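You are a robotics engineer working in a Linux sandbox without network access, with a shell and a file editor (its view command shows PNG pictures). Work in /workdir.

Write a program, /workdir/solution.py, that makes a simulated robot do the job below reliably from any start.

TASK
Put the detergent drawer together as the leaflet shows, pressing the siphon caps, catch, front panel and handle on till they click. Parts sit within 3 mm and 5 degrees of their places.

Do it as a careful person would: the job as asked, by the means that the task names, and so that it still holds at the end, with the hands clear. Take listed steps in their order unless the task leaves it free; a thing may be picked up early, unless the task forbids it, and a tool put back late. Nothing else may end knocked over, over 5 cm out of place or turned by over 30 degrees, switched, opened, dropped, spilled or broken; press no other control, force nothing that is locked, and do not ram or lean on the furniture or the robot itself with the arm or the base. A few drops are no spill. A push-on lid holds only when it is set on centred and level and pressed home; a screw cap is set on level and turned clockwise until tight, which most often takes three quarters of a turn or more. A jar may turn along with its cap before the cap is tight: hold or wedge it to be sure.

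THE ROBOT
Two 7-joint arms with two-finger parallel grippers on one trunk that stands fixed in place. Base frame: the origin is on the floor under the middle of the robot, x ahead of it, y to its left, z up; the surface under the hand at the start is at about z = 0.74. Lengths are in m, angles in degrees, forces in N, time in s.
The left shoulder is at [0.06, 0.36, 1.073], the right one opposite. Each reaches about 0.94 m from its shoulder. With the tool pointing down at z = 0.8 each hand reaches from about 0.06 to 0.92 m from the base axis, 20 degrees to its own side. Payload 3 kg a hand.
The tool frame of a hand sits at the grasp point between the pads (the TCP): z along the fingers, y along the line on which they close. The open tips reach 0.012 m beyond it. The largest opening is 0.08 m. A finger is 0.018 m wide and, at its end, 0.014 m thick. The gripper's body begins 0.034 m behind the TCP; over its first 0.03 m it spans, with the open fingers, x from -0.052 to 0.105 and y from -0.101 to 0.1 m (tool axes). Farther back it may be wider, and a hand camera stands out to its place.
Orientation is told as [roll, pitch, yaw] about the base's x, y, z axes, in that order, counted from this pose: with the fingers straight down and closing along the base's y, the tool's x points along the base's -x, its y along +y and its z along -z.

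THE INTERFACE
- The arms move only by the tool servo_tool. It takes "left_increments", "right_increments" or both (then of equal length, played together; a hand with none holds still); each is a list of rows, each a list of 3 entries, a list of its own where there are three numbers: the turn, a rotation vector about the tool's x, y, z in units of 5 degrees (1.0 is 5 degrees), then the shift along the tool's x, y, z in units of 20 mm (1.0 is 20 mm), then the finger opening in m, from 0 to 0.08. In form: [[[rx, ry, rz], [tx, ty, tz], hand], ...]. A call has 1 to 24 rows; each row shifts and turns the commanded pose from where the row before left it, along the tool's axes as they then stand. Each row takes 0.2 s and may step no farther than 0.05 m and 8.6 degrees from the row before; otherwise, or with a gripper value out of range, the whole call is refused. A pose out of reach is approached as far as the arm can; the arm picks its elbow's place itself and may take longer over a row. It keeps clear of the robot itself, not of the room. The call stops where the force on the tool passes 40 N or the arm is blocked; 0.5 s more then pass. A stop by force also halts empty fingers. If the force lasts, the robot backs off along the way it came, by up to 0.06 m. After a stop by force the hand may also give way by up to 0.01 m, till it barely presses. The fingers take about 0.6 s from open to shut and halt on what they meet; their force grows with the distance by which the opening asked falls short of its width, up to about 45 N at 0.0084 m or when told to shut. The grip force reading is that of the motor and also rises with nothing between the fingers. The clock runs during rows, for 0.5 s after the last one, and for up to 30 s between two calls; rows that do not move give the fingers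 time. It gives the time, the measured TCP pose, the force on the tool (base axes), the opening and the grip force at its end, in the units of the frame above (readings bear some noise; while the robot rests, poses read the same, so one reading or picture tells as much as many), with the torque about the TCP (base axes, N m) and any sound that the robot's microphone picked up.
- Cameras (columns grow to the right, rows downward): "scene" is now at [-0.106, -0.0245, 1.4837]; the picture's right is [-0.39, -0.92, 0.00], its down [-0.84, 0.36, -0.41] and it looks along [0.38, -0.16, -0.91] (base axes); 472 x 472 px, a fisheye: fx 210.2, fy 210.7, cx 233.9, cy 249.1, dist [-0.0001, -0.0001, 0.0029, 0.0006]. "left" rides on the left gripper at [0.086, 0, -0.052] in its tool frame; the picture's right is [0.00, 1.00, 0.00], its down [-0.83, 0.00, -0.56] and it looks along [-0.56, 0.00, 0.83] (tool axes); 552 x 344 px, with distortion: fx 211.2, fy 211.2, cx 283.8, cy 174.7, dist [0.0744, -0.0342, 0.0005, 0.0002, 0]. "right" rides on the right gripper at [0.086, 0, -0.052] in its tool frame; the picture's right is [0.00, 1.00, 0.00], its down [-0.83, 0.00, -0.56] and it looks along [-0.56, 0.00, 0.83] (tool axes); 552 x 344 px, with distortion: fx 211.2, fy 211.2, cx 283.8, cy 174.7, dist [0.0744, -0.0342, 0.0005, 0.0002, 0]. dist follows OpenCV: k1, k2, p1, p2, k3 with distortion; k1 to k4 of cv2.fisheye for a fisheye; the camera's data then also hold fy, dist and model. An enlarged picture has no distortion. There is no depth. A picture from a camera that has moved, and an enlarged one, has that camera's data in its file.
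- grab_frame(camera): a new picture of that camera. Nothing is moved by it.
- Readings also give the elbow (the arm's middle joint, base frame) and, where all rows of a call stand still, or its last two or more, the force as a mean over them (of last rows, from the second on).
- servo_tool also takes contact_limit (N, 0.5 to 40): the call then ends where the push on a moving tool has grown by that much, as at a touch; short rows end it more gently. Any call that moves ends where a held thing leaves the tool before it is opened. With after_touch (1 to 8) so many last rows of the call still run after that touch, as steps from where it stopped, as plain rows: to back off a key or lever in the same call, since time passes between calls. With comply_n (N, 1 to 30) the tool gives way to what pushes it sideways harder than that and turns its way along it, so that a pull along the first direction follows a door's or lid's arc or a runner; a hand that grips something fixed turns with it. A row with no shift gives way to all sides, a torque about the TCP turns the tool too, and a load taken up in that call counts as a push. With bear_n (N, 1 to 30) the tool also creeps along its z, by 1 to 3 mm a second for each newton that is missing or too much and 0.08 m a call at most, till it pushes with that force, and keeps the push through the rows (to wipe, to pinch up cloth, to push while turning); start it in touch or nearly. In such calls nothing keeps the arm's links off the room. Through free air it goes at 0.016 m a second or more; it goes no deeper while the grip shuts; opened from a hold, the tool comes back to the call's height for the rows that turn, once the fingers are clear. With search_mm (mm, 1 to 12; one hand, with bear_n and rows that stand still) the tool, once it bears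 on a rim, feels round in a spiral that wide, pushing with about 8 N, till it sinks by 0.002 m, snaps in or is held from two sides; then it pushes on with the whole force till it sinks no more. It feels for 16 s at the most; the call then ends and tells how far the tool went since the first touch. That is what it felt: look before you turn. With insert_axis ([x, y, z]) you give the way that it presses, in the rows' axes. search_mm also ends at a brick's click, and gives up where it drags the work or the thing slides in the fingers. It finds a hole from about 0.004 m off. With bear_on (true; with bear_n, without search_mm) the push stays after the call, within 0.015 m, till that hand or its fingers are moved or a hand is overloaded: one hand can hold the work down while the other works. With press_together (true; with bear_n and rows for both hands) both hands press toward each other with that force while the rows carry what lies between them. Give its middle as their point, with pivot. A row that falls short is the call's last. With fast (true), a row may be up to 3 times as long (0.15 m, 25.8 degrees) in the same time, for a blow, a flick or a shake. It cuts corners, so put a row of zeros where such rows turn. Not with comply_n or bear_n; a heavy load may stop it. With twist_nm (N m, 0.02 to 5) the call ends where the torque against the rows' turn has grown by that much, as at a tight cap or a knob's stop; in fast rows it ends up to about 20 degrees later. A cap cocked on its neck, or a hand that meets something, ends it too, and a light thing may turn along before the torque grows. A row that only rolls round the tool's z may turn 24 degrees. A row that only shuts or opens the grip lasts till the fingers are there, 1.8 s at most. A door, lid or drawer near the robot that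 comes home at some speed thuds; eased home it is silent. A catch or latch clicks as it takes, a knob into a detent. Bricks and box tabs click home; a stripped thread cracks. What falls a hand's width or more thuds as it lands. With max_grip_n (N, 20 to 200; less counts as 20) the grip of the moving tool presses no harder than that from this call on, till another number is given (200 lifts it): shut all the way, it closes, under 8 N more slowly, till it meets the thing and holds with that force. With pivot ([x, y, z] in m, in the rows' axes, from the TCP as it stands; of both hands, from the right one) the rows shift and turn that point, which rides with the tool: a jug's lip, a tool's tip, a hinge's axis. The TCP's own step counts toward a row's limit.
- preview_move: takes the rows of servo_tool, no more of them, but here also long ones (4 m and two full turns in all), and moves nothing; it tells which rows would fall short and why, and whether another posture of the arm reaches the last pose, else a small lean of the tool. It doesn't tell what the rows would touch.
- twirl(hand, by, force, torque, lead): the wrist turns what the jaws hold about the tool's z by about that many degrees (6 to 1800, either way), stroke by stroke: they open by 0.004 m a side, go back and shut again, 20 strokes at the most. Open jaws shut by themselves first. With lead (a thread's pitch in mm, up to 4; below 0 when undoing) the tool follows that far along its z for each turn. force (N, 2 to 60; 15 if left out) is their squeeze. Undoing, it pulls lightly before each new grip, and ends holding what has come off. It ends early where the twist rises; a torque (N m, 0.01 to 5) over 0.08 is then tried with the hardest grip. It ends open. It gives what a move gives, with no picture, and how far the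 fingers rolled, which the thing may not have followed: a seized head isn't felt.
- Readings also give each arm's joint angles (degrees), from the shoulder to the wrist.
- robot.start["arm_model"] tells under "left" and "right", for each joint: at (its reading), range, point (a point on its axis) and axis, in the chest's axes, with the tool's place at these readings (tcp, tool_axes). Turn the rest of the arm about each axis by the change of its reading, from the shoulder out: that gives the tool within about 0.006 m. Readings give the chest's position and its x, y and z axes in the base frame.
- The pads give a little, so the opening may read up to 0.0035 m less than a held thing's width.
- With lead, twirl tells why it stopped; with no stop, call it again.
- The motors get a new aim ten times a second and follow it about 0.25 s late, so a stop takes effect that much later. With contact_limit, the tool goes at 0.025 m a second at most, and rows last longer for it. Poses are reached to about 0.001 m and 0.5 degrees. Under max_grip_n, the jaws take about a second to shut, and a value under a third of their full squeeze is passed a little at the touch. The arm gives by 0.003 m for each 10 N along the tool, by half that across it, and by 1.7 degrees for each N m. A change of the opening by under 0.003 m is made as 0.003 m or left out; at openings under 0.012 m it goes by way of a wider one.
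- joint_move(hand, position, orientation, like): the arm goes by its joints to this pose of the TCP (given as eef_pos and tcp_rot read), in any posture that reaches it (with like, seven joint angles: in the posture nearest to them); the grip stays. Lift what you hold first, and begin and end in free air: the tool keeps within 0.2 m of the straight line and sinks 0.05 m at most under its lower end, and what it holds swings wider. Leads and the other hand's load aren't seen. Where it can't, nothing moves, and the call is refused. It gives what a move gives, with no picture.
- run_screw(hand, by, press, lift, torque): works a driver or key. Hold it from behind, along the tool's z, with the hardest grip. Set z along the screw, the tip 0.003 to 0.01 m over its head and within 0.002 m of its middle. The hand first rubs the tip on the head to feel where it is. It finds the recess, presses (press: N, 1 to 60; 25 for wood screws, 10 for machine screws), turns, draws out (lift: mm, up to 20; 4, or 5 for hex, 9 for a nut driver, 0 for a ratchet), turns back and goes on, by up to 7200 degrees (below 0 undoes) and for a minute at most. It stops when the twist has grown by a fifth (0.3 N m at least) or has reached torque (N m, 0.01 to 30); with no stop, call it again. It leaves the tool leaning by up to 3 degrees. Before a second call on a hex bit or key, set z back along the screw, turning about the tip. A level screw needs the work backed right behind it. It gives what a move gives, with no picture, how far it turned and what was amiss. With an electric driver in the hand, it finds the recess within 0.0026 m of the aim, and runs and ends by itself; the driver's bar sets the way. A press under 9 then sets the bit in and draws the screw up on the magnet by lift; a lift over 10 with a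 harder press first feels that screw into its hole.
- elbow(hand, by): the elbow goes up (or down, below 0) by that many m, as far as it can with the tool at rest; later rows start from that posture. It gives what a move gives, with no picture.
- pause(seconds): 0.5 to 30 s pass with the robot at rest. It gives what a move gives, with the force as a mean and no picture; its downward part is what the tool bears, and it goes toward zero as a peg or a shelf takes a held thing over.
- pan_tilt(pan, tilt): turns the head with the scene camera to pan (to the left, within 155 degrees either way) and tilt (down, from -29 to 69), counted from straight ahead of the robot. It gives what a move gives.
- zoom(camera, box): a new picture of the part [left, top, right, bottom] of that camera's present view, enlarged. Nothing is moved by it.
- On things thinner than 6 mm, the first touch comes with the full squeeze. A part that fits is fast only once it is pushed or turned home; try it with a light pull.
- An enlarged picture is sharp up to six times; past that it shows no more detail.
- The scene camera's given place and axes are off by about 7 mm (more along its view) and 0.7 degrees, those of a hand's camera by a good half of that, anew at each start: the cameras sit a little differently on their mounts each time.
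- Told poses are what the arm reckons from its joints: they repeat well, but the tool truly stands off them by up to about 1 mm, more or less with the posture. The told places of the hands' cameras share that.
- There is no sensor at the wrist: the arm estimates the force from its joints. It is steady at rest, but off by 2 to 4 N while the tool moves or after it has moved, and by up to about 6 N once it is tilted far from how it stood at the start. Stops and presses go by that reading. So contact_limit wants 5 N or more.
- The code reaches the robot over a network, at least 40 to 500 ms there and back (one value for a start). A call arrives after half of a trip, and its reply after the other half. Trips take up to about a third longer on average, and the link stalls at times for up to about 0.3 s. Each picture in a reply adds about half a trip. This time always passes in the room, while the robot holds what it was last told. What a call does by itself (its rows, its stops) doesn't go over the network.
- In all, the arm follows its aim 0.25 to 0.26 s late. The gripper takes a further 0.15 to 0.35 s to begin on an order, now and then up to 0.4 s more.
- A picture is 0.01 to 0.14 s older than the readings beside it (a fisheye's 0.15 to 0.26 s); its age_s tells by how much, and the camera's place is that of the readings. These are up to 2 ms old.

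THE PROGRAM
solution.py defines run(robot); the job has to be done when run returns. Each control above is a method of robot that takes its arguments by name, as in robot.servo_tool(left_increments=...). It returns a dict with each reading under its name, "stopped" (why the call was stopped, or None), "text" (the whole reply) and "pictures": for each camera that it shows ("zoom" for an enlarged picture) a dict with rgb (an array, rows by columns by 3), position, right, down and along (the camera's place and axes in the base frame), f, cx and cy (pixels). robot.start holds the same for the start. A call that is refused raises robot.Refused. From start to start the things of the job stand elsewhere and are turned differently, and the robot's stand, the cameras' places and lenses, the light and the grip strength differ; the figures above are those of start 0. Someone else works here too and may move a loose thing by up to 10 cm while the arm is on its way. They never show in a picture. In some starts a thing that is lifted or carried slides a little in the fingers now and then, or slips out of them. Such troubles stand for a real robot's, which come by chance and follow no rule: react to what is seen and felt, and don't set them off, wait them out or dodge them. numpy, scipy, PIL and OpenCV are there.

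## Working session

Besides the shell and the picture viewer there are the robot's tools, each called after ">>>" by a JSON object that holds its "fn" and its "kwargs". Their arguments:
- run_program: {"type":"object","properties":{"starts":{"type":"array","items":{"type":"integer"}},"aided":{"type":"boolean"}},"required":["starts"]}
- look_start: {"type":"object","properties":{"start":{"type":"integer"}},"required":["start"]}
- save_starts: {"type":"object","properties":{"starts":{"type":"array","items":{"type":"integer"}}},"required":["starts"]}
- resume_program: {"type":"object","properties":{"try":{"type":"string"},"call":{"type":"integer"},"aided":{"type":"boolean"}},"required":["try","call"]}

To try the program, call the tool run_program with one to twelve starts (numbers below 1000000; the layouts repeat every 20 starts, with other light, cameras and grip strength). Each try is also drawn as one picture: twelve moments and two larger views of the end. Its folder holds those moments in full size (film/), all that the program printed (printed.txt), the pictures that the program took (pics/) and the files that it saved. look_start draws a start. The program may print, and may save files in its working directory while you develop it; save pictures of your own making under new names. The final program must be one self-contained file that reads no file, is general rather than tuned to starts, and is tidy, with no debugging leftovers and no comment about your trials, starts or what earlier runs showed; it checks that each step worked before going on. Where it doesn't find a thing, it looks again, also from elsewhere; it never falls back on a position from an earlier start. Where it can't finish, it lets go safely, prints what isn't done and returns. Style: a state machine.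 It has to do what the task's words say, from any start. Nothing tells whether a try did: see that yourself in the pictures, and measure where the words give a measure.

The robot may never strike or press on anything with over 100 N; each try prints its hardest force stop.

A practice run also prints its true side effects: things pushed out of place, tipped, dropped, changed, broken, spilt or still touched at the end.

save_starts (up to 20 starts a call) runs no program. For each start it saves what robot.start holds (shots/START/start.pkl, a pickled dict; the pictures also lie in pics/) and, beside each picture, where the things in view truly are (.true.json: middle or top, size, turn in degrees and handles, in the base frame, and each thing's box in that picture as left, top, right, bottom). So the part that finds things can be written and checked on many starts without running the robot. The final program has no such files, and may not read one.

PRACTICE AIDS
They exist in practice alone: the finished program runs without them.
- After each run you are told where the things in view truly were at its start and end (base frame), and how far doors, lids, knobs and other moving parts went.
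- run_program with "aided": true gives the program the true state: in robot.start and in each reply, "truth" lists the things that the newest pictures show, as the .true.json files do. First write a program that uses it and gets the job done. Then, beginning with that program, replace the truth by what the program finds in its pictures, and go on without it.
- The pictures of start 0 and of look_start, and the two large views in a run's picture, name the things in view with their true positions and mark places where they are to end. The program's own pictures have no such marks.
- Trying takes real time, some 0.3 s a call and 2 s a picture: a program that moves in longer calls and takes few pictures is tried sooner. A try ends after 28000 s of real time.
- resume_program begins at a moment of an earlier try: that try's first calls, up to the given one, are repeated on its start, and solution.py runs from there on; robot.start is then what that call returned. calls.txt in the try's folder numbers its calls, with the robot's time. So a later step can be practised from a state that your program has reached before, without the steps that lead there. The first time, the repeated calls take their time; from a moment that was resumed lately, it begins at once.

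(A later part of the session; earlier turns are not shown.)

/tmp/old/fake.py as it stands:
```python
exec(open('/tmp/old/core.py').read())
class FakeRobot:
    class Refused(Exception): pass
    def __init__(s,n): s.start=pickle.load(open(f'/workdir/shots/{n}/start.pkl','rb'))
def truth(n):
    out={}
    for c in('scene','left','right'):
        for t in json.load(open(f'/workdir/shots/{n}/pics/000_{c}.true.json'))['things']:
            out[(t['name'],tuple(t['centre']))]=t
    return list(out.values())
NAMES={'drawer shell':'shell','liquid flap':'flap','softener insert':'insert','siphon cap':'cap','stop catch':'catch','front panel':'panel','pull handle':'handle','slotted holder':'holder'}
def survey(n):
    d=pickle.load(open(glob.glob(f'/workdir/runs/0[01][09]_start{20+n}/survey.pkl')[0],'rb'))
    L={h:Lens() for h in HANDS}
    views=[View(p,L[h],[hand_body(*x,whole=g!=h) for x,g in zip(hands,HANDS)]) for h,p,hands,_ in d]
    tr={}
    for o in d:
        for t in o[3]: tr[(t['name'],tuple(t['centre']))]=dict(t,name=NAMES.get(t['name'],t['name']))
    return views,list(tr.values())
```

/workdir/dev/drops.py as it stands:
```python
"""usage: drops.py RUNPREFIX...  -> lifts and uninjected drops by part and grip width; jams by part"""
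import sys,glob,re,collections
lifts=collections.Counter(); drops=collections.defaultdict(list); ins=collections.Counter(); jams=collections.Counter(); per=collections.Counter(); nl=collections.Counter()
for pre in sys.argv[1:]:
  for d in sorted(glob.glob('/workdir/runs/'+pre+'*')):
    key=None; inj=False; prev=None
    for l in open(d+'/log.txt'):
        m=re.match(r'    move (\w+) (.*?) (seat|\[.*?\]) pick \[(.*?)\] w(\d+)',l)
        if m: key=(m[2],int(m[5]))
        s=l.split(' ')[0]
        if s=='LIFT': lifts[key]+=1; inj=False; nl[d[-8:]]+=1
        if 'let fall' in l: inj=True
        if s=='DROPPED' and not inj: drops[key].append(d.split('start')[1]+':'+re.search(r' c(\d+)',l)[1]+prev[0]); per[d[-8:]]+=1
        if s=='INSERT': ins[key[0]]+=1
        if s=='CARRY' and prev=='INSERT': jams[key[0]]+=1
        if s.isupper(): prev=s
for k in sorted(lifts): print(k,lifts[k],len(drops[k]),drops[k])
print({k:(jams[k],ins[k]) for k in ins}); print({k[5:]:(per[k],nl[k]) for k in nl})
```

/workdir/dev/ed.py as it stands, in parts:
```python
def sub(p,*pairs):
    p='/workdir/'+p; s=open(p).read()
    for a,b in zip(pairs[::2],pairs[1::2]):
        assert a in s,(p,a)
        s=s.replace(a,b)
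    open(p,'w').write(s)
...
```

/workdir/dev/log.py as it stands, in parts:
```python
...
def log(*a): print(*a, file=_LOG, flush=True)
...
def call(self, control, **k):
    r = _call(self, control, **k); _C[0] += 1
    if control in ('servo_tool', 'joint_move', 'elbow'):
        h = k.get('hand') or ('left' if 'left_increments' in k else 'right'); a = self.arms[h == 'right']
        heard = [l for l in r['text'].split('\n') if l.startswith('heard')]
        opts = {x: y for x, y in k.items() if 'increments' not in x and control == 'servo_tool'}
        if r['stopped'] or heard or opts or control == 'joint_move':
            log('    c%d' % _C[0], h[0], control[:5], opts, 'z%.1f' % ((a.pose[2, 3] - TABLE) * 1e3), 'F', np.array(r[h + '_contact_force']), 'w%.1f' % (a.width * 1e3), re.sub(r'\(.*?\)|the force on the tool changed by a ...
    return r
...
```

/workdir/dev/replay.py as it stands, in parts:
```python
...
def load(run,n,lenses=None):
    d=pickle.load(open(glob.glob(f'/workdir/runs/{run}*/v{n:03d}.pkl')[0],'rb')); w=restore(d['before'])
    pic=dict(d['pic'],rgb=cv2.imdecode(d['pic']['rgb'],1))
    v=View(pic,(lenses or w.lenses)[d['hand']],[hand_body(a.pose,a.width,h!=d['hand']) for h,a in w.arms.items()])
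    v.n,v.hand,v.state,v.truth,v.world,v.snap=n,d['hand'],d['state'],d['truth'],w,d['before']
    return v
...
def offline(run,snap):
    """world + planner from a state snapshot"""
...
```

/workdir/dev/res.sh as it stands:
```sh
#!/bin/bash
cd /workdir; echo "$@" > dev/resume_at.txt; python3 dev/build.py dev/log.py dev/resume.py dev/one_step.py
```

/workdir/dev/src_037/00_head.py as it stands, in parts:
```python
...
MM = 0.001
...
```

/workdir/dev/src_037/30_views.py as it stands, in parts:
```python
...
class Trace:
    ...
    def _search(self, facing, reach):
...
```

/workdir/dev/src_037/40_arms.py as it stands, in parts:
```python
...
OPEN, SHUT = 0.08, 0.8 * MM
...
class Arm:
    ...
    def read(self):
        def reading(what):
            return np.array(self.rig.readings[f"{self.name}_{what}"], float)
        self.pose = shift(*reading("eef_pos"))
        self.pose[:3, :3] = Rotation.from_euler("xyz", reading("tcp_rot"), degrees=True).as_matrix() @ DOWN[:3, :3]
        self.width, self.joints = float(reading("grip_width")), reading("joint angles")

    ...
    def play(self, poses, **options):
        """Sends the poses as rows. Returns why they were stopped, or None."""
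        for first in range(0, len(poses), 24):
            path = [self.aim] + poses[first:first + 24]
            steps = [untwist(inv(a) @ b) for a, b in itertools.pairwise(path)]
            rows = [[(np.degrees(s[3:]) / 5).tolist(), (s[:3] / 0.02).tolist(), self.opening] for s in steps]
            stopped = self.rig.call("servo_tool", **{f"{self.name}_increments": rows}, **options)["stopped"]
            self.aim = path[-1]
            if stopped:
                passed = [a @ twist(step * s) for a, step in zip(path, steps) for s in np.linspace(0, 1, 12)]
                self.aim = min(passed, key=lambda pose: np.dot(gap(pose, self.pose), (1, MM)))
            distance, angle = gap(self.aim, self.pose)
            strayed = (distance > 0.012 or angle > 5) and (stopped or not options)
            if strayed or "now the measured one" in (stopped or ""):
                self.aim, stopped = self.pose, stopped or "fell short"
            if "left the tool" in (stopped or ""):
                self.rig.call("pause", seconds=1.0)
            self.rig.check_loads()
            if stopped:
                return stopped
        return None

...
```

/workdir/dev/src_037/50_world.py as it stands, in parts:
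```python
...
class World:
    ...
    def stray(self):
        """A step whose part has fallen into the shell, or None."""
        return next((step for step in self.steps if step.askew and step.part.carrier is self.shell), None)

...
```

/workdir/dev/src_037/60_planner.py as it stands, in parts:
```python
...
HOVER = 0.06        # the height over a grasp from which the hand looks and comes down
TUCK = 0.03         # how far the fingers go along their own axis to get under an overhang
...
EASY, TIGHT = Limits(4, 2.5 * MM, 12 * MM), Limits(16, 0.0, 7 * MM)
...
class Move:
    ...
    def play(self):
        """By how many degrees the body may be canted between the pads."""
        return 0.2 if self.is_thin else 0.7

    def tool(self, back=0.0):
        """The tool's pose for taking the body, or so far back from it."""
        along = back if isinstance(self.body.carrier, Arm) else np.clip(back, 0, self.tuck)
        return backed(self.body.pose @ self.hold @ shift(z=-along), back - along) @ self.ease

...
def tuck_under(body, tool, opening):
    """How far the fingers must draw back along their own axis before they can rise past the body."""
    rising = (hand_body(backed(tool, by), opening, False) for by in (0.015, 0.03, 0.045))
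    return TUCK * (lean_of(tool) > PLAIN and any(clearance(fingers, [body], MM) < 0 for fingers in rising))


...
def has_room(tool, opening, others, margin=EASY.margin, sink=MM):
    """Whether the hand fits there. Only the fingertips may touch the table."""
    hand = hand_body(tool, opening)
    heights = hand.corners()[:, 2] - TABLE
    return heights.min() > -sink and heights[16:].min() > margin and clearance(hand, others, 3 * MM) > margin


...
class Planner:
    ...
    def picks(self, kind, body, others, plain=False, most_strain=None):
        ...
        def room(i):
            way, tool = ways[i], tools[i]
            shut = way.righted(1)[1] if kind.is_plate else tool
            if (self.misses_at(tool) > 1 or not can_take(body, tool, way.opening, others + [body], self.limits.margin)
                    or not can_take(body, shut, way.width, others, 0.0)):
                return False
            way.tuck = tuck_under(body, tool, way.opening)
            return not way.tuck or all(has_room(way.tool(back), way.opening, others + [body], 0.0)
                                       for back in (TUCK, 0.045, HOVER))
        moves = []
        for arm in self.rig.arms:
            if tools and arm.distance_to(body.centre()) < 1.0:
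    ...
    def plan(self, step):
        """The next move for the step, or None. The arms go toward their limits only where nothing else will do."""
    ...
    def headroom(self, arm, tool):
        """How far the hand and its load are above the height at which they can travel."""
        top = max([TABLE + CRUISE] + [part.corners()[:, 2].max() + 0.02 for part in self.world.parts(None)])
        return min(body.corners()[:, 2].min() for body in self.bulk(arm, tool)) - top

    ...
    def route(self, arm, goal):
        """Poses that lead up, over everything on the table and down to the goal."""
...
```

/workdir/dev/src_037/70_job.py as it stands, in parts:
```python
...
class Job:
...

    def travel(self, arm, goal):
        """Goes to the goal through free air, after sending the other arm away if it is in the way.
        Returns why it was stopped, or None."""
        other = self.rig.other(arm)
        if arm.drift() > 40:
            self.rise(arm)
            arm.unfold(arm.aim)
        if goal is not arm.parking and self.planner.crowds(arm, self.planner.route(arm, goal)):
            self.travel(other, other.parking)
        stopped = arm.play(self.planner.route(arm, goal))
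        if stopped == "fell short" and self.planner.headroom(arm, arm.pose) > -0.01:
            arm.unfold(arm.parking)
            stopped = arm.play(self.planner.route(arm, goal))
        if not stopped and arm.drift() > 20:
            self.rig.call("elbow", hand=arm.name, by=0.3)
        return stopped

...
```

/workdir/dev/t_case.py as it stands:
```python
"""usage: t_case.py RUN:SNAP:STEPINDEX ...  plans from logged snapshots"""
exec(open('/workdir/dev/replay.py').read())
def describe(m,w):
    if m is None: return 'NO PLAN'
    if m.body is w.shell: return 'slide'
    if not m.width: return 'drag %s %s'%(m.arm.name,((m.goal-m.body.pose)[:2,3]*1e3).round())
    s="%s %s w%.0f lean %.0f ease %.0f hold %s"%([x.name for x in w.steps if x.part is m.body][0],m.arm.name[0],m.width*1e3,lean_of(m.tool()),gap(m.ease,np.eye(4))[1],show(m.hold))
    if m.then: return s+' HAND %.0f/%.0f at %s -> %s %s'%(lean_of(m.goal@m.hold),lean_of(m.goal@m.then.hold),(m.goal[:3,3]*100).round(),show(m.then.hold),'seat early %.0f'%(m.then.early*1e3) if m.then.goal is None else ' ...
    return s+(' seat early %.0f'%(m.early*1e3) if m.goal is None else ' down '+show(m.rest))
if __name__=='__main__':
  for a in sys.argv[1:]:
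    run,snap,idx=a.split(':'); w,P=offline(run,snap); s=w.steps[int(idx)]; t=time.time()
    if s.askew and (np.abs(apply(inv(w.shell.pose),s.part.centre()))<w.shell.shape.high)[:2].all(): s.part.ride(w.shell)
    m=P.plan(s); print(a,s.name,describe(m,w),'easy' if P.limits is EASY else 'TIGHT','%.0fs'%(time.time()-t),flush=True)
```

```bash
cd /workdir && cat dev/fake.py | head -30; cat dev/build.py
python3 - <<'E'
exec(open('/workdir/dev/ed.py').read())
sub('src/60_planner.py',
"""            way.tuck = tuck_under(body, tool, way.opening)
            return not way.tuck or all(has_room(way.tool(back), way.opening, others + [body], 0.0)
                                       for back in (TUCK, 0.045, HOVER))
""",
"""            way.tuck = tuck_under(body, tool, way.opening)
            slanted = np.linalg.norm((way.tool(HOVER) - tool)[:2, 3]) > 5 * MM
            stages = [(HOVER, OPEN)] + [(back, way.opening) for back in (0.045, TUCK, 0.015) if slanted]
            return all(has_room(way.tool(back), opening, others + [body], 0.0) for back, opening in stages)
""")
sub('src/70_job.py',
"""    def travel(self, arm, goal):""",
"""    def follow_route(self, arm, goal):
        \"\"\"Goes along the route to the goal. Its last stretch, down among the things, is slow and ends at a touch.\"\"\"
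        path = self.planner.route(arm, goal)
        free = max((i + 1 for i, pose in enumerate(path) if self.planner.headroom(arm, pose) > -MM), default=0)
        return arm.play(path[:free]) or arm.play(path[free:], contact_limit=15)

    def travel(self, arm, goal):""",
"        stopped = arm.play(self.planner.route(arm, goal))\n        if stopped ==","        stopped = self.follow_route(arm, goal)\n        if stopped ==",
"            stopped = arm.play(self.planner.route(arm, goal))\n","            stopped = self.follow_route(arm, goal)\n")
E
grep -l "askew\|in shell" runs/02[6-9]*/log.txt runs/03*/log.txt | wc -l
```

```text
exec(open('/workdir/dev/core.py').read())
class FakeRobot:
    class Refused(Exception): pass
    def __init__(s,n): s.start=pickle.load(open(f'/workdir/shots/{n}/start.pkl','rb'))
def truth(n):
    out={}
    for c in('scene','left','right'):
        for t in json.load(open(f'/workdir/shots/{n}/pics/000_{c}.true.json'))['things']:
            out[(t['name'],tuple(t['centre']))]=t
    return list(out.values())
NAMES={'drawer shell':'shell','liquid flap':'flap','softener insert':'insert','siphon cap':'cap','stop catch':'catch','front panel':'panel','pull handle':'handle','slotted holder':'holder'}
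def survey(n):
    d=pickle.load(open(glob.glob(f'/workdir/runs/0[01][09]_start{20+n}/survey.pkl')[0],'rb'))
    L={h:Lens() for h in HANDS}
    views=[View(p,L[h],[hand_body(*x,whole=g!=h) for x,g in zip(hands,HANDS)]) for h,p,hands,_ in d]
    tr={}
    for o in d:
        for t in o[3]: tr[(t['name'],tuple(t['centre']))]=dict(t,name=NAMES.get(t['name'],t['name']))
    return views,list(tr.values())
"""usage: build.py [extra files...]  -> solution.py = src/[0-8]*.py + extras"""
import glob,sys
files=sorted(glob.glob('/workdir/src/[0-8]*.py'))+sys.argv[1:]
open('/workdir/solution.py','w').write(''.join(open(f).read() for f in files))
print(sum(1 for _ in open('/workdir/solution.py')),'lines')
40
```

```bash
cd /workdir && cat dev/core.py; cat > dev/t_reg.py <<'E'
"""usage: [SRC=dir] t_reg.py  plans again from every logged snapshot that follows a search of an askew part"""
__name__='x'
exec(open('/workdir/dev/t_case.py').read())
import signal
def alarm(*a): raise TimeoutError
signal.signal(signal.SIGALRM,alarm)
seen=set()
for f in sorted(glob.glob('/workdir/runs/02[6-9]*/s*_search.pkl')+glob.glob('/workdir/runs/03*/s*_search.pkl')):
    d=pickle.load(open(f,'rb')); run=f.split('/')[3]
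    if d['next']!='plan' or not any(d['askew']) or any(p is None for p in d['parts']): continue
    i=d['askew'].index(True); key=(run,i,tuple((d['parts'][i][2][:3,3]/0.02).round()))
    if key in seen: continue
    seen.add(key)
    w,P=offline(run,f.split('/')[-1][:-4]); s=w.stray() or next(s for s in w.steps if not s.done); t=time.time(); signal.alarm(120)
    try: m=P.plan(s); r=describe(m,w)+(' easy' if P.limits is EASY else ' TIGHT')
    except TimeoutError: r='TIMEOUT'
    signal.alarm(0); print(run,f.split('/')[-1][:4],s.name,'|',r,'| %.0fs'%(time.time()-t),flush=True)
E
```

```text
import pickle,glob,time,sys,os,json
for _f in sorted(glob.glob('/workdir/src/[0-8]*.py')): exec(compile(open(_f).read(),_f,'exec'))
np.set_printoptions(precision=2,suppress=True,linewidth=200)
def overlay(view,bodies,scale=1,label=''):
    im=cv2.resize(view.rgb,None,fx=scale,fy=scale,interpolation=cv2.INTER_CUBIC)
    for b in bodies:
        t=Trace(view,b,bodies,1.5*MM,most=3000)
        if not t.count: continue
        w,_=t.matches()
        for p,a in zip(t.pixels,w):
            x,y=np.round((p+0.5)*scale-0.5).astype(int); im[y:y+1+(scale>1.2),x:x+2]=(0,255,0) if a>0.3 else (255,0,0)
    cv2.putText(im,label,(3,12),0,0.45,(255,255,0),1)
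    return im
def pack(ims,out,W=1660):
    rows=[[]];w=0
    for i in ims:
        if w+i.shape[1]>W and rows[-1]: rows.append([]);w=0
        rows[-1].append(i);w+=i.shape[1]
    H=sum(max(i.shape[0] for i in r) for r in rows); W=max(sum(i.shape[1] for i in r) for r in rows); M=np.zeros((H,W,3),np.uint8);y=0
    for r in rows:
        x=0
        for i in r: M[y:y+i.shape[0],x:x+i.shape[1]]=i;x+=i.shape[1]
        y+=max(i.shape[0] for i in r)
    cv2.imwrite(out,M[...,::-1])
def show(T):
    return '[%.1f %.1f %.1f | %.2f %.2f %.2f]'%(*(T[:3,3]*1000),*Rotation.from_matrix(T[:3,:3]).as_euler('xyz',degrees=True))
```

```bash
cd /workdir && sed -i "s#glob.glob('/workdir/src/\[0-8\]\*.py')#glob.glob(os.environ.get('SRC','/workdir/src')+'/[0-8]*.py')#" dev/core.py && head -2 dev/core.py && export OMP_NUM_THREADS=1 OPENBLAS_NUM_THREADS=1 && (SRC=/workdir/dev/src_037 timeout 3000 python3 dev/t_reg.py > /tmp/reg_old.txt 2>&1 &  timeout 3000 python3 dev/t_reg.py > /tmp/reg_new.txt 2>&1; wait); wc -l /tmp/reg_*.txt
```

```text
import pickle,glob,time,sys,os,json
for _f in sorted(glob.glob(os.environ.get('SRC','/workdir/src')+'/[0-8]*.py')): exec(compile(open(_f).read(),_f,'exec'))
   91 /tmp/reg_new.txt
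   91 /tmp/reg_old.txt
  182 total
```

```bash
cd /workdir && python3 - <<'E'
a=open('/tmp/reg_old.txt').read().split('\n'); b=open('/tmp/reg_new.txt').read().split('\n')
n=0
for x,y in zip(a,b):
    if x and x.split('|')[1:-1]!=y.split('|')[1:-1]:
        n+=1; print(x[:170]); print('     ->',y[y.index('|'):][:140])
print(n, sum('NO PLAN' in x for x in a), sum('NO PLAN' in x for x in b), sum('TIMEOUT' in x for x in a), sum('TIMEOUT' in x for x in b))
print([x[:40] for x in b if 'NO PLAN' in x or 'TIMEOUT' in x])
E
```

```text
026_start122 s041 long divider | long divider l w3 lean 21 ease 45 hold [-98.0 -2.7 42.7 | 180.00 -7.50 0.00] seat early 26 easy | 1s
     -> | flap l w3 lean 0 ease 0 hold [0.0 -0.0 54.5 | -180.00 0.00 -180.00] down [490.0 -119.0 741.5 | 90.00 0.00 0.00] easy | 4s
037_start243 s064 flap | flap l w3 lean 22 ease 51 hold [36.1 0.0 4.2 | 0.00 -37.50 -0.00] HAND 65/65 at [57.  3. 96.] -> [0.9 0.0 54.4 | 180.00 -15.00 180.00] seat early
     -> | panel r w56 lean 7 ease 0 hold [67.2 -0.5 69.5 | -180.00 7.50 -90.00] down [580.0 -573.5 740.0 | 0.00 0.00 0.00] easy | 7s
037_start243 s136 flap | flap l w3 lean 24 ease 50 hold [-19.9 -6.8 2.4 | 0.00 45.00 180.00] HAND 61/61 at [50.  3. 98.] -> [0.9 0.0 54.4 | 180.00 -15.00 180.00] seat ear
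     -> | panel r w56 lean 7 ease 0 hold [67.3 -0.5 69.5 | -180.00 7.50 -90.00] down [580.0 -573.5 740.0 | 0.00 0.00 0.00] easy | 8s
3 1 1 0 0
['030_start140 s183 cap | NO PLAN TIGHT | ']
```

```bash
cd /workdir && export OMP_NUM_THREADS=1 OPENBLAS_NUM_THREADS=1 && (SRC=/workdir/dev/src_037 python3 dev/t_plan.py > /tmp/p_old.txt 2>&1 &  python3 dev/t_plan.py > /tmp/p_new.txt 2>&1; wait); python3 - <<'E'
import re
a=open('/tmp/p_old.txt').read().split('\n'); b=open('/tmp/p_new.txt').read().split('\n')
f=lambda s:re.sub(r' \d+s','',s)
for x,y in zip(a,b):
    if f(x)!=f(y): print(x); print(y); print()
print([x.split()[-1] for x in a if x]); print([x.split()[-1] for x in b if x])
E
```

```text
['3s', '2s', '5s', '6s', '3s', '4s', '7s', '5s', '4s', '5s', '3s', '5s', '7s', '2s', '5s', '2s', '5s', '5s', '104s', '2s']
['4s', '2s', '5s', '7s', '3s', '4s', '8s', '6s', '5s', '6s', '3s', '6s', '7s', '3s', '5s', '3s', '5s', '5s', '115s', '3s']
```

```bash
cd /workdir && python3 - <<'E'
exec(open('/workdir/dev/ed.py').read())
sub('src/40_arms.py',"(stopped or not options)",'(stopped or "bear_n" not in options)')
sub('dev/log.py',"if r['stopped'] or heard or opts or control == 'joint_move':","if r['stopped'] or heard or (opts and opts != {'contact_limit': 15}) or control == 'joint_move':")
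E
python3 dev/build.py dev/log.py && python3 -c "import ast;ast.parse(open('/workdir/solution.py').read())"
```

```text
2604 lines
```

>>> {"fn": "run_program", "kwargs": {"starts": [260,261,262,263,264,265,266,267,268,269,270,271]}}

```text
start 260: the program ran to its end; ended at 854 s after 399 calls; force stops 0; side effects: none; picture: runs/038_start260/film.png
truly, at the start (base frame, m): drawer shell middle [0.64, -0.074, 0.765], turned -86.0 degrees; long divider middle [0.522, 0.232, 0.781], turned 14.0 degrees; short divider middle [0.483, 0.162, 0.781], turned -76.0 degrees; liquid flap middle [0.454, 0.273, 0.781], turned -76.0 degrees; softener insert middle [0.727, -0.229, 0.77], turned -70.0 degrees; siphon cap middle [0.471, -0.191, 0.749], turned 49.0 degrees; siphon cap middle [0.521, -0.213, 0.756], turned -60.0 degrees; stop catch middle [0.429, -0.325, 0.755], turned -90.0 degrees; front panel middle [0.578, 0.246, 0.788], turned -76.0 degrees; pull handle middle [0.78, -0.409, 0.754], turned -4.0 degrees; slotted holder middle [0.522, 0.232, 0.757], turned -76.0 degrees; leaflet middle [0.92, -0.075, 0.873], turned -95.0 degrees
truly, at the end (base frame, m): drawer shell middle [0.643, -0.071, 0.765], turned -86.0 degrees; long divider middle [0.648, -0.083, 0.775], turned -86.0 degrees; short divider middle [0.651, -0.116, 0.775], turned -86.0 degrees; liquid flap middle [0.645, -0.039, 0.775], turned -85.0 degrees; softener insert middle [0.597, -0.12, 0.774], turned -86.0 degrees; siphon cap middle [0.72, -0.111, 0.764], turned 65.0 degrees; stop catch middle [0.752, -0.028, 0.79], turned -85.0 degrees; front panel middle [0.53, -0.08, 0.78], turned -86.0 degrees; pull handle middle [0.519, -0.081, 0.804], turned -86.0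 degrees; slotted holder middle [0.522, 0.232, 0.757], turned -76.0 degrees
The drawer is put together.

start 261: the program ran to its end; ended at 497 s after 262 calls; force stops 0; side effects: none; picture: runs/038_start261/film.png
truly, at the start (base frame, m): drawer shell middle [0.546, -0.047, 0.765], turned -92.0 degrees; long divider middle [0.578, 0.221, 0.781], turned -15.0 degrees; short divider middle [0.51, 0.18, 0.781], turned -105.0 degrees; liquid flap middle [0.54, 0.291, 0.781], turned -105.0 degrees; softener insert middle [0.587, -0.227, 0.77], turned -108.0 degrees; siphon cap middle [0.542, -0.309, 0.756], turned -77.0 degrees; siphon cap middle [0.477, -0.235, 0.756], turned -81.0 degrees; stop catch middle [0.5, -0.39, 0.755], turned -56.0 degrees; front panel middle [0.635, 0.205, 0.788], turned -105.0 degrees; pull handle middle [0.593, -0.348, 0.754], turned -85.0 degrees; slotted holder middle [0.578, 0.221, 0.757], turned -105.0 degrees; leaflet middle [0.869, -0.066, 0.873], turned -89.0 degrees
truly, at the end (base frame, m): drawer shell middle [0.55, -0.047, 0.765], turned -91.0 degrees; long divider middle [0.553, -0.059, 0.775], turned 88.0 degrees; short divider middle [0.553, -0.093, 0.775], turned -92.0 degrees; liquid flap middle [0.554, -0.014, 0.775], turned -91.0 degrees; softener insert middle [0.498, -0.091, 0.774], turned 88.0 degrees; siphon cap middle [0.622, -0.094, 0.764], turned 154.0 degrees; stop catch middle [0.663, -0.015, 0.79], turned -91.0 degrees; front panel middle [0.436, -0.044, 0.78], turned -91.0 degrees; pull handle middle [0.425, -0.044, 0.804], turned -91.0 degrees; slotted holder middle [0.58, 0.22, 0.757], turned -106.0 degrees
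The drawer is put together.

start 262: the program ran to its end; ended at 686 s after 307 calls; force stops 0; side effects: none; picture: runs/038_start262/film.png
truly, at the start (base frame, m): drawer shell middle [0.622, 0.011, 0.765], turned 82.0 degrees; long divider middle [0.666, 0.309, 0.781], turned -16.0 degrees; short divider middle [0.597, 0.269, 0.781], turned -106.0 degrees; liquid flap middle [0.629, 0.379, 0.781], turned -106.0 degrees; softener insert middle [0.47, 0.193, 0.77], turned 139.0 degrees; siphon cap middle [0.61, -0.146, 0.749], turned -52.0 degrees; siphon cap middle [0.422, -0.192, 0.756], turned -94.0 degrees; stop catch middle [0.565, -0.268, 0.748], turned -4.0 degrees; front panel middle [0.722, 0.292, 0.788], turned -106.0 degrees; pull handle middle [0.671, -0.28, 0.754], turned -62.0 degrees; slotted holder middle [0.666, 0.309, 0.757], turned -106.0 degrees
truly, at the end (base frame, m): drawer shell middle [0.629, 0.012, 0.765], turned 83.0 degrees; long divider middle [0.627, 0.024, 0.775], turned 83.0 degrees; short divider middle [0.631, 0.057, 0.775], turned 84.0 degrees; liquid flap middle [0.622, -0.021, 0.775], turned -97.0 degrees; softener insert middle [0.685, 0.05, 0.774], turned -97.0 degrees; siphon cap middle [0.561, 0.065, 0.764], turned -131.0 degrees; stop catch middle [0.513, -0.01, 0.79], turned 84.0 degrees; front panel middle [0.742, -0.002, 0.78], turned 83.0 degrees; pull handle middle [0.753, -0.004, 0.804], turned 83.0 degrees; slotted holder middle [0.665, 0.309, 0.757], turned -107.0 degrees
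The drawer is put together.

start 263: the program ran to its end; ended at 616 s after 314 calls; force stops 0; side effects: none; picture: runs/038_start263/film.png
truly, at the start (base frame, m): drawer shell middle [0.645, -0.08, 0.765], turned -90.0 degrees; long divider middle [0.612, 0.187, 0.781], turned 24.0 degrees; short divider middle [0.584, 0.112, 0.781], turned -66.0 degrees; liquid flap middle [0.538, 0.218, 0.781], turned -66.0 degrees; softener insert middle [0.721, -0.288, 0.77], turned -2.0 degrees; siphon cap middle [0.575, -0.205, 0.749], turned 160.0 degrees; siphon cap middle [0.557, -0.276, 0.749], turned 36.0 degrees; stop catch middle [0.596, -0.371, 0.755], turned -112.0 degrees; front panel middle [0.665, 0.21, 0.788], turned -66.0 degrees; pull handle middle [0.626, -0.286, 0.754], turned 68.0 degrees; slotted holder middle [0.612, 0.187, 0.757], turned -66.0 degrees; leaflet middle [0.898, -0.04, 0.873], turned -88.0 degrees
truly, at the end (base frame, m): drawer shell middle [0.606, -0.1, 0.765], turned -90.0 degrees; long divider middle [0.609, -0.112, 0.775], turned 90.0 degrees; short divider middle [0.609, -0.144, 0.775], turned -90.0 degrees; liquid flap middle [0.61, -0.067, 0.775], turned -90.0 degrees; softener insert middle [0.556, -0.144, 0.774], turned -90.0 degrees; siphon cap middle [0.556, -0.145, 0.764], turned 129.0 degrees; siphon cap middle [0.68, -0.145, 0.764], turned 125.0 degrees; stop catch middle [0.718, -0.064, 0.79], turned -90.0 degrees; front panel middle [0.492, -0.1, 0.78], turned -90.0 degrees; pull handle middle [0.481, -0.1, 0.804], turned -90.0 degrees
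The drawer is put together.

start 264: the program ran to its end; ended at 564 s after 262 calls; force stops 0; side effects: none; picture: runs/038_start264/film.png
truly, at the start (base frame, m): drawer shell middle [0.617, -0.076, 0.765], turned 180.0 degrees; long divider middle [0.718, 0.196, 0.781], turned -17.0 degrees; short divider middle [0.648, 0.157, 0.781], turned -107.0 degrees; liquid flap middle [0.682, 0.267, 0.781], turned -107.0 degrees; softener insert middle [0.792, -0.285, 0.77], turned 58.0 degrees; siphon cap middle [0.646, -0.283, 0.749], turned 55.0 degrees; siphon cap middle [0.704, -0.27, 0.756], turned -95.0 degrees; stop catch middle [0.625, -0.41, 0.755], turned -87.0 degrees; front panel middle [0.774, 0.179, 0.788], turned -107.0 degrees; pull handle middle [0.663, -0.466, 0.754], turned 0.0 degrees; slotted holder middle [0.718, 0.196, 0.757], turned -107.0 degrees
truly, at the end (base frame, m): drawer shell middle [0.62, -0.077, 0.765], turned 179.0 degrees; long divider middle [0.608, -0.08, 0.775], turned -1.0 degrees; short divider middle [0.575, -0.08, 0.775], turned -1.0 degrees; liquid flap middle [0.654, -0.081, 0.775], turned -1.0 degrees; softener insert middle [0.576, -0.026, 0.774], turned 0.0 degrees; siphon cap middle [0.574, -0.15, 0.764], turned 117.0 degrees; siphon cap middle [0.576, -0.026, 0.764], turned -71.0 degrees; stop catch middle [0.654, -0.189, 0.79], turned 0.0 degrees; front panel middle [0.621, 0.037, 0.78], turned 179.0 degrees; pull handle middle [0.622, 0.048, 0.804], turned 180.0 degrees
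The drawer is put together.

start 265: the program ran to its end; ended at 702 s after 363 calls; force stops 0; side effects: none; picture: runs/038_start265/film.png
truly, at the start (base frame, m): drawer shell middle [0.528, -0.147, 0.765], turned -123.0 degrees; long divider middle [0.549, 0.149, 0.781], turned -19.0 degrees; short divider middle [0.478, 0.112, 0.781], turned -109.0 degrees; liquid flap middle [0.516, 0.221, 0.781], turned -109.0 degrees; softener insert middle [0.612, -0.352, 0.77], turned -172.0 degrees; siphon cap middle [0.498, -0.354, 0.749], turned -168.0 degrees; siphon cap middle [0.492, -0.426, 0.756], turned -83.0 degrees; stop catch middle [0.404, -0.347, 0.748], turned -75.0 degrees; front panel middle [0.605, 0.13, 0.788], turned -109.0 degrees; pull handle middle [0.62, -0.512, 0.754], turned -29.0 degrees; slotted holder middle [0.549, 0.149, 0.757], turned -109.0 degrees
truly, at the end (base frame, m): drawer shell middle [0.53, -0.145, 0.765], turned -122.0 degrees; long divider middle [0.527, -0.157, 0.775], turned -122.0 degrees; short divider middle [0.509, -0.185, 0.775], turned -122.0 degrees; liquid flap middle [0.552, -0.119, 0.775], turned -122.0 degrees; softener insert middle [0.463, -0.156, 0.774], turned 58.0 degrees; siphon cap middle [0.568, -0.223, 0.764], turned -50.0 degrees; stop catch middle [0.644, -0.176, 0.79], turned 57.0 degrees; front panel middle [0.434, -0.084, 0.78], turned -122.0 degrees; pull handle middle [0.424, -0.078, 0.804], turned -122.0 degrees
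The drawer is put together.

start 266: the program ran to its end; ended at 618 s after 306 calls; force stops 0; side effects: none; picture: runs/038_start266/film.png
truly, at the start (base frame, m): drawer shell middle [0.607, -0.134, 0.765], turned -94.0 degrees; long divider middle [0.658, 0.186, 0.781], turned 5.0 degrees; short divider middle [0.608, 0.124, 0.781], turned -85.0 degrees; liquid flap middle [0.598, 0.238, 0.781], turned -85.0 degrees; softener insert middle [0.614, -0.321, 0.77], turned -158.0 degrees; siphon cap middle [0.53, -0.277, 0.749], turned 69.0 degrees; siphon cap middle [0.523, -0.432, 0.756], turned -55.0 degrees; stop catch middle [0.583, -0.45, 0.748], turned 157.0 degrees; front panel middle [0.716, 0.191, 0.788], turned -85.0 degrees; pull handle middle [0.69, -0.488, 0.754], turned -115.0 degrees; slotted holder middle [0.658, 0.186, 0.757], turned -85.0 degrees
truly, at the end (base frame, m): drawer shell middle [0.608, -0.136, 0.765], turned -94.0 degrees; long divider middle [0.611, -0.147, 0.775], turned 86.0 degrees; short divider middle [0.609, -0.181, 0.775], turned -94.0 degrees; liquid flap middle [0.615, -0.103, 0.775], turned -94.0 degrees; softener insert middle [0.554, -0.177, 0.774], turned 86.0 degrees; siphon cap middle [0.678, -0.186, 0.764], turned -141.0 degrees; stop catch middle [0.722, -0.109, 0.79], turned 86.0 degrees; front panel middle [0.495, -0.127, 0.78], turned -94.0 degrees; pull handle middle [0.483, -0.127, 0.804], turned -94.0 degrees
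The drawer is put together.

start 267: the program ran to its end; ended at 1347 s after 544 calls; force stops 1, the hardest at 40 N; side effects: none; picture: runs/038_start267/film.png
truly, at the start (base frame, m): drawer shell middle [0.661, -0.039, 0.765], turned 7.0 degrees; long divider middle [0.691, 0.302, 0.781], turned -6.0 degrees; short divider middle [0.63, 0.251, 0.781], turned -96.0 degrees; liquid flap middle [0.642, 0.365, 0.781], turned -96.0 degrees; softener insert middle [0.844, -0.339, 0.77], turned 5.0 degrees; siphon cap middle [0.487, -0.037, 0.749], turned -85.0 degrees; siphon cap middle [0.538, -0.241, 0.756], turned -92.0 degrees; stop catch middle [0.552, -0.304, 0.755], turned -79.0 degrees; front panel middle [0.749, 0.296, 0.788], turned -96.0 degrees; pull handle middle [0.729, -0.273, 0.754], turned -111.0 degrees; slotted holder middle [0.691, 0.302, 0.757], turned -96.0 degrees; leaflet middle [0.989, 0.026, 0.873], turned -109.0 degrees
truly, at the end (base frame, m): drawer shell middle [0.663, -0.039, 0.765], turned 7.0 degrees; long divider middle [0.675, -0.034, 0.775], turned 7.0 degrees; short divider middle [0.708, -0.029, 0.775], turned -173.0 degrees; liquid flap middle [0.63, -0.039, 0.775], turned 7.0 degrees; softener insert middle [0.715, -0.084, 0.774], turned 7.0 degrees; siphon cap middle [0.699, 0.04, 0.764], turned -50.0 degrees; stop catch middle [0.615, 0.068, 0.79], turned 7.0 degrees; front panel middle [0.677, -0.152, 0.78], turned 7.0 degrees; pull handle middle [0.679, -0.163, 0.804], turned 7.0 degrees
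solution.py:2066: UserWarning: Gimbal lock detected. Setting third angle to zero since it is not possible to uniquely determine all angles.
  state = state()
The drawer is put together.

start 268: the program ran to its end; ended at 478 s after 135 calls; force stops 0; side effects: none; picture: runs/038_start268/film.png
truly, at the start (base frame, m): drawer shell middle [0.683, -0.242, 0.765], turned -9.0 degrees; long divider middle [0.617, 0.163, 0.781], turned -16.0 degrees; short divider middle [0.549, 0.123, 0.781], turned -106.0 degrees; liquid flap middle [0.58, 0.234, 0.781], turned -106.0 degrees; softener insert middle [0.509, -0.084, 0.77], turned 16.0 degrees; siphon cap middle [0.543, -0.237, 0.749], turned -166.0 degrees; siphon cap middle [0.492, -0.248, 0.756], turned -117.0 degrees; stop catch middle [0.465, -0.408, 0.748], turned -13.0 degrees; front panel middle [0.674, 0.147, 0.788], turned -106.0 degrees; pull handle middle [0.631, -0.45, 0.754], turned 98.0 degrees; slotted holder middle [0.617, 0.163, 0.757], turned -106.0 degrees
truly, at the end (base frame, m): drawer shell middle [0.683, -0.242, 0.765], turned -9.0 degrees; long divider middle [0.696, -0.24, 0.775], turned -9.0 degrees; short divider middle [0.657, -0.186, 0.745], turned -95.0 degrees; liquid flap middle [0.652, -0.233, 0.775], turned 171.0 degrees; softener insert middle [0.509, -0.084, 0.77], turned 16.0 degrees; siphon cap middle [0.543, -0.237, 0.749], turned -166.0 degrees; siphon cap middle [0.492, -0.248, 0.756], turned -117.0 degrees; stop catch middle [0.465, -0.408, 0.748], turned -13.0 degrees; front panel middle [0.674, 0.147, 0.788], turned -106.0 degrees; pull handle middle [0.631, -0.45, 0.754], turned 98.0 degrees
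Not done: short divider, cap, cap, insert, catch, panel, handle

start 269: the program ran to its end; ended at 847 s after 346 calls; force stops 0; side effects: none; picture: runs/038_start269/film.png
truly, at the start (base frame, m): drawer shell middle [0.672, -0.108, 0.765], turned -82.0 degrees; long divider middle [0.747, 0.155, 0.781], turned -10.0 degrees; short divider middle [0.683, 0.108, 0.781], turned -100.0 degrees; liquid flap middle [0.703, 0.221, 0.781], turned -100.0 degrees; softener insert middle [0.766, -0.297, 0.77], turned -108.0 degrees; siphon cap middle [0.567, -0.288, 0.749], turned 117.0 degrees; siphon cap middle [0.619, -0.384, 0.749], turned 7.0 degrees; stop catch middle [0.664, -0.498, 0.748], turned 142.0 degrees; front panel middle [0.805, 0.145, 0.788], turned -100.0 degrees; pull handle middle [0.733, -0.474, 0.754], turned 79.0 degrees; slotted holder middle [0.747, 0.155, 0.757], turned -100.0 degrees
truly, at the end (base frame, m): drawer shell middle [0.678, -0.106, 0.765], turned -82.0 degrees; long divider middle [0.684, -0.117, 0.775], turned 98.0 degrees; short divider middle [0.688, -0.15, 0.775], turned -82.0 degrees; liquid flap middle [0.678, -0.073, 0.775], turned -82.0 degrees; softener insert middle [0.634, -0.157, 0.774], turned 98.0 degrees; siphon cap middle [0.757, -0.14, 0.764], turned 130.0 degrees; stop catch middle [0.784, -0.055, 0.79], turned 98.0 degrees; front panel middle [0.565, -0.121, 0.78], turned -82.0 degrees; pull handle middle [0.554, -0.123, 0.804], turned -82.0 degrees
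The drawer is put together.

start 270: the program ran to its end; ended at 686 s after 273 calls; force stops 0; side effects: none; picture: runs/038_start270/film.png
truly, at the start (base frame, m): drawer shell middle [0.69, -0.063, 0.765], turned -124.0 degrees; long divider middle [0.615, 0.232, 0.781], turned 20.0 degrees; short divider middle [0.583, 0.16, 0.781], turned -70.0 degrees; liquid flap middle [0.544, 0.268, 0.781], turned -70.0 degrees; softener insert middle [0.731, -0.25, 0.77], turned 84.0 degrees; siphon cap middle [0.617, -0.268, 0.749], turned 70.0 degrees; siphon cap middle [0.547, -0.308, 0.756], turned -121.0 degrees; stop catch middle [0.662, -0.382, 0.755], turned -63.0 degrees; front panel middle [0.67, 0.252, 0.788], turned -70.0 degrees; pull handle middle [0.714, -0.418, 0.754], turned -88.0 degrees; slotted holder middle [0.615, 0.232, 0.757], turned -70.0 degrees
truly, at the end (base frame, m): drawer shell middle [0.696, -0.065, 0.765], turned -123.0 degrees; long divider middle [0.692, -0.077, 0.775], turned 57.0 degrees; short divider middle [0.674, -0.105, 0.775], turned 57.0 degrees; liquid flap middle [0.717, -0.039, 0.775], turned 56.0 degrees; softener insert middle [0.628, -0.075, 0.774], turned -124.0 degrees; siphon cap middle [0.732, -0.143, 0.764], turned -60.0 degrees; stop catch middle [0.809, -0.098, 0.79], turned -123.0 degrees; front panel middle [0.601, -0.002, 0.78], turned -123.0 degrees; pull handle middle [0.714, -0.418, 0.754], turned -88.0 degrees; slotted holder middle [0.612, 0.231, 0.757], turned -70.0 degrees
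Not done: handle

start 271: the program ran to its end; ended at 512 s after 258 calls; force stops 0; side effects: none; picture: runs/038_start271/film.png
truly, at the start (base frame, m): drawer shell middle [0.745, -0.098, 0.765], turned 65.0 degrees; long divider middle [0.747, 0.168, 0.781], turned -6.0 degrees; short divider middle [0.686, 0.116, 0.781], turned -96.0 degrees; liquid flap middle [0.698, 0.231, 0.781], turned -96.0 degrees; softener insert middle [0.74, -0.274, 0.77], turned -96.0 degrees; siphon cap middle [0.523, -0.258, 0.756], turned -59.0 degrees; siphon cap middle [0.551, -0.2, 0.756], turned -97.0 degrees; stop catch middle [0.509, -0.353, 0.755], turned -84.0 degrees; front panel middle [0.805, 0.162, 0.788], turned -96.0 degrees; pull handle middle [0.756, -0.429, 0.754], turned 12.0 degrees; slotted holder middle [0.747, 0.168, 0.757], turned -96.0 degrees
truly, at the end (base frame, m): drawer shell middle [0.623, -0.079, 0.765], turned 155.0 degrees; long divider middle [0.611, -0.077, 0.775], turned 155.0 degrees; short divider middle [0.581, -0.064, 0.775], turned -25.0 degrees; liquid flap middle [0.652, -0.096, 0.775], turned -25.0 degrees; softener insert middle [0.604, -0.014, 0.774], turned 155.0 degrees; siphon cap middle [0.551, -0.127, 0.764], turned -59.0 degrees; siphon cap middle [0.603, -0.014, 0.764], turned -152.0 degrees; stop catch middle [0.608, -0.195, 0.79], turned -25.0 degrees; front panel middle [0.671, 0.024, 0.78], turned 155.0 degrees; pull handle middle [0.676, 0.035, 0.804], turned 155.0 degrees
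The drawer is put together.
```

```bash
cd /workdir && python3 dev/summ.py 038 | cut -c1-900; python3 dev/drops.py 038 | head -30
```

```text
038_start260 END t854 calls 399 views 80 cpu 68 real 1149 
    | long c0: SURVEY(c0) p<L>aglc DROPPED(c31)  SEARCH(c32) [level]p<R>aglcHlcAIPok | flap c84:Lok | short c105:Lok | cap c126:p<L>Dp<R>aglc[thud] DROPPED(c159)  SEARCH(c160) [level]p<L>aglc DROPPED(c187)  SEARCH(c188) [level]p<R>DRokp<R>aRok | insert c282:p<R>aglcAIcAcAIPok | catch c316:Rok | panel c337:Lok | handle c372:p<R>aRok | None c396:p FIN(c396) 
038_start261 END t497 calls 262 views 55 cpu 28 real 828 
    | long c0: SURVEY(c0) Lok | flap c43:Lok | short c66:Lok | cap c89:RokRok | insert c138:Rok | catch c163:p<R>aRok | panel c188:p<L>aglcAIcAIoU* | handle c236:Rok | None c258:p FIN(c258) 
038_start262 END t685 calls 307 views 60 cpu 34 real 975 
    | long c0: SURVEY(c0) Lok | flap c39:Lok | short c59:Lok | cap c82:p<R>Dp<R>DLokRok | insert c169:Lok | catch c194:p<R>ap<R>DRok | panel c244:Lok | handle c281:Rok | None c305:p FIN(c305) 
038_start263 END t616 calls 314 views 60 cpu 32 real 919 
    | long c0: SURVEY(c0) Lok | flap c41:Lok | short c61:Rok | cap c85:p<R>Dp<R>DRokp<R>Dp<R>DRok | insert c195:Rok | catch c219:p<R>ag SLIDE(c227) Rok | panel c252:Lok | handle c286:Rok | None c311:p FIN(c311) 
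038_start264 END t564 calls 262 views 53 cpu 27 real 822 
    | long c0: SURVEY(c0) Lok | flap c43:Lok | short c63:Lok | cap c82:p<R>DRokRok | insert c153:Rok | catch c174:Rok | panel c197:Lok | handle c234:Rok | None c259:p FIN(c259) 
038_start265 END t702 calls 363 views 71 cpu 57 real 1011 
    | long c0: SURVEY(c0) Rok | flap c55:Lok | short c78:Rok | cap c101:p<R>aglc DROPPED(c112)  SEARCH(c113) [J][level]p<R>Dp<R>DRokp<R>ag[missed w0.0]p<R>aRok | insert c216:Rok | catch c240:p<L>ap<L>DRok | panel c301:Lok | handle c337:Rok | None c360:p FIN(c360) 
038_start266 END t618 calls 306 views 59 cpu 33 real 906 
    | long c0: SURVEY(c0) Lok | flap c43:Lok | short c62:Rok | cap c88:p<R>Dp<R>Dp<R>DRokRok | insert c188:p<R>aglcA[J]IPok | catch c213:p<R>DRok | panel c249:Lok | handle c284:Rok | None c304:p FIN(c304) 
038_start267 END t1347 calls 544 views 102 cpu 129 real 1559 
    | long c0: SURVEY(c0) Lok | flap c39:Lok | short c59:p<L>aglc DROPPED(c67)  SEARCH(c68) [askew]p<L>ag[missed w0.0]p SEARCH(c88) [askew]p<L>ap<L>Dp<R>aglcHlcAIok | cap c156:p<L>Dp<L>DLokp<R>aglc[thud] DROPPED(c229)  SEARCH(c230) [level]p<R>Dp<R>DRok | insert c299:Rok | catch c322:p<R>aglc[thud] DROPPED(c335)  SEARCH(c336) [in shell]p<R>agl | flap c358:cDp<L>Dp<R>aglcHlcAIok | catch c423:p<L>Dp<L>Dp<L>aglcAIcAIP*ok | panel c485:Lok | handle c519:Rok | None c540:p FIN(c540) 
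038_start268 END t478 calls 135 views 47 cpu 912 real 1421 
    | long c0: SURVEY(c0) Rok | flap c39:Rok | short c62:p<R>aglc DROPPED(c72)  SEARCH(c73) [in shell]p[no plan] SURVEY(c85) p[no plan] SURVEY(c93) p[no plan] SURVEY(c101) p[no plan] SURVEY(c109) p[no plan] SURVEY(c117) p[no plan] SURVEY(c125) p[no plan] GIVEUP(c133) 
038_start269 END t847 calls 346 views 66 cpu 33 real 1144 
    | long c0: SURVEY(c0) Lok | flap c42:Lok | short c64:Rok | cap c87:p<R>DRokp<R>Dp<R>DRok | insert c187:Rok | catch c212:p<R>ap<R>Dp<R>ap<R>Dp<R>aglcAIP*[short]o[short]k | panel c285:Lok | handle c319:Rok | None c344:p FIN(c344) 
038_start270 END t686 calls 273 views 72 cpu 139 real 1013 
    | long c0: SURVEY(c0) Lok | flap c40:Lok | short c60:Lok | cap c80:p<R>DRokRok | insert c143:Rok | catch c168:Rok | panel c191:Lok | handle c220:p[no plan] SURVEY(c220) p[no plan] SURVEY(c229) p[no plan] SURVEY(c237) p[no plan] SURVEY(c245) p[no plan] SURVEY(c253) p[no plan] SURVEY(c261) p[no plan] GIVEUP(c269) 
038_start271 END t512 calls 258 views 53 cpu 28 real 810 
    | long c0: SURVEY(c0) Lok | flap c42:p<R>ag SLIDE(c51) Lok | short c77:Lok | cap c99:RokRok | insert c149:Rok | catch c171:Rok | panel c195:Lok | handle c231:Rok | None c255:p FIN(c255) 
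('cap', 16) 3 0 []
('cap', 21) 42 4 ['260:159C', '260:187C', '265:112C', '267:229C']
('cap', 33) 2 0 []
('catch', 16) 15 1 ['267:335C']
('catch', 28) 5 0 []
('flap', 3) 13 0 []
('flap', 45) 2 0 []
('handle', 29) 10 0 []
('insert', 4) 12 0 []
('long divider', 3) 12 1 ['260:31C']
('long divider', 45) 2 0 []
('panel', 7) 11 0 []
('short divider', 3) 12 2 ['267:67C', '268:72C']
('short divider', 45) 2 0 []
('short divider', 62) 1 0 []
{'long divider': (0, 12), 'flap': (0, 13), 'short divider': (0, 11), 'cap': (0, 22), 'insert': (1, 12), 'catch': (1, 12), 'panel': (1, 12), 'handle': (0, 10)}
{'260': (3, 15), '261': (0, 9), '262': (0, 12), '263': (0, 13), '264': (0, 10), '265': (1, 13), '266': (0, 13), '267': (3, 24), '268': (1, 3), '269': (0, 14), '270': (0, 9), '271': (0, 9)}
```

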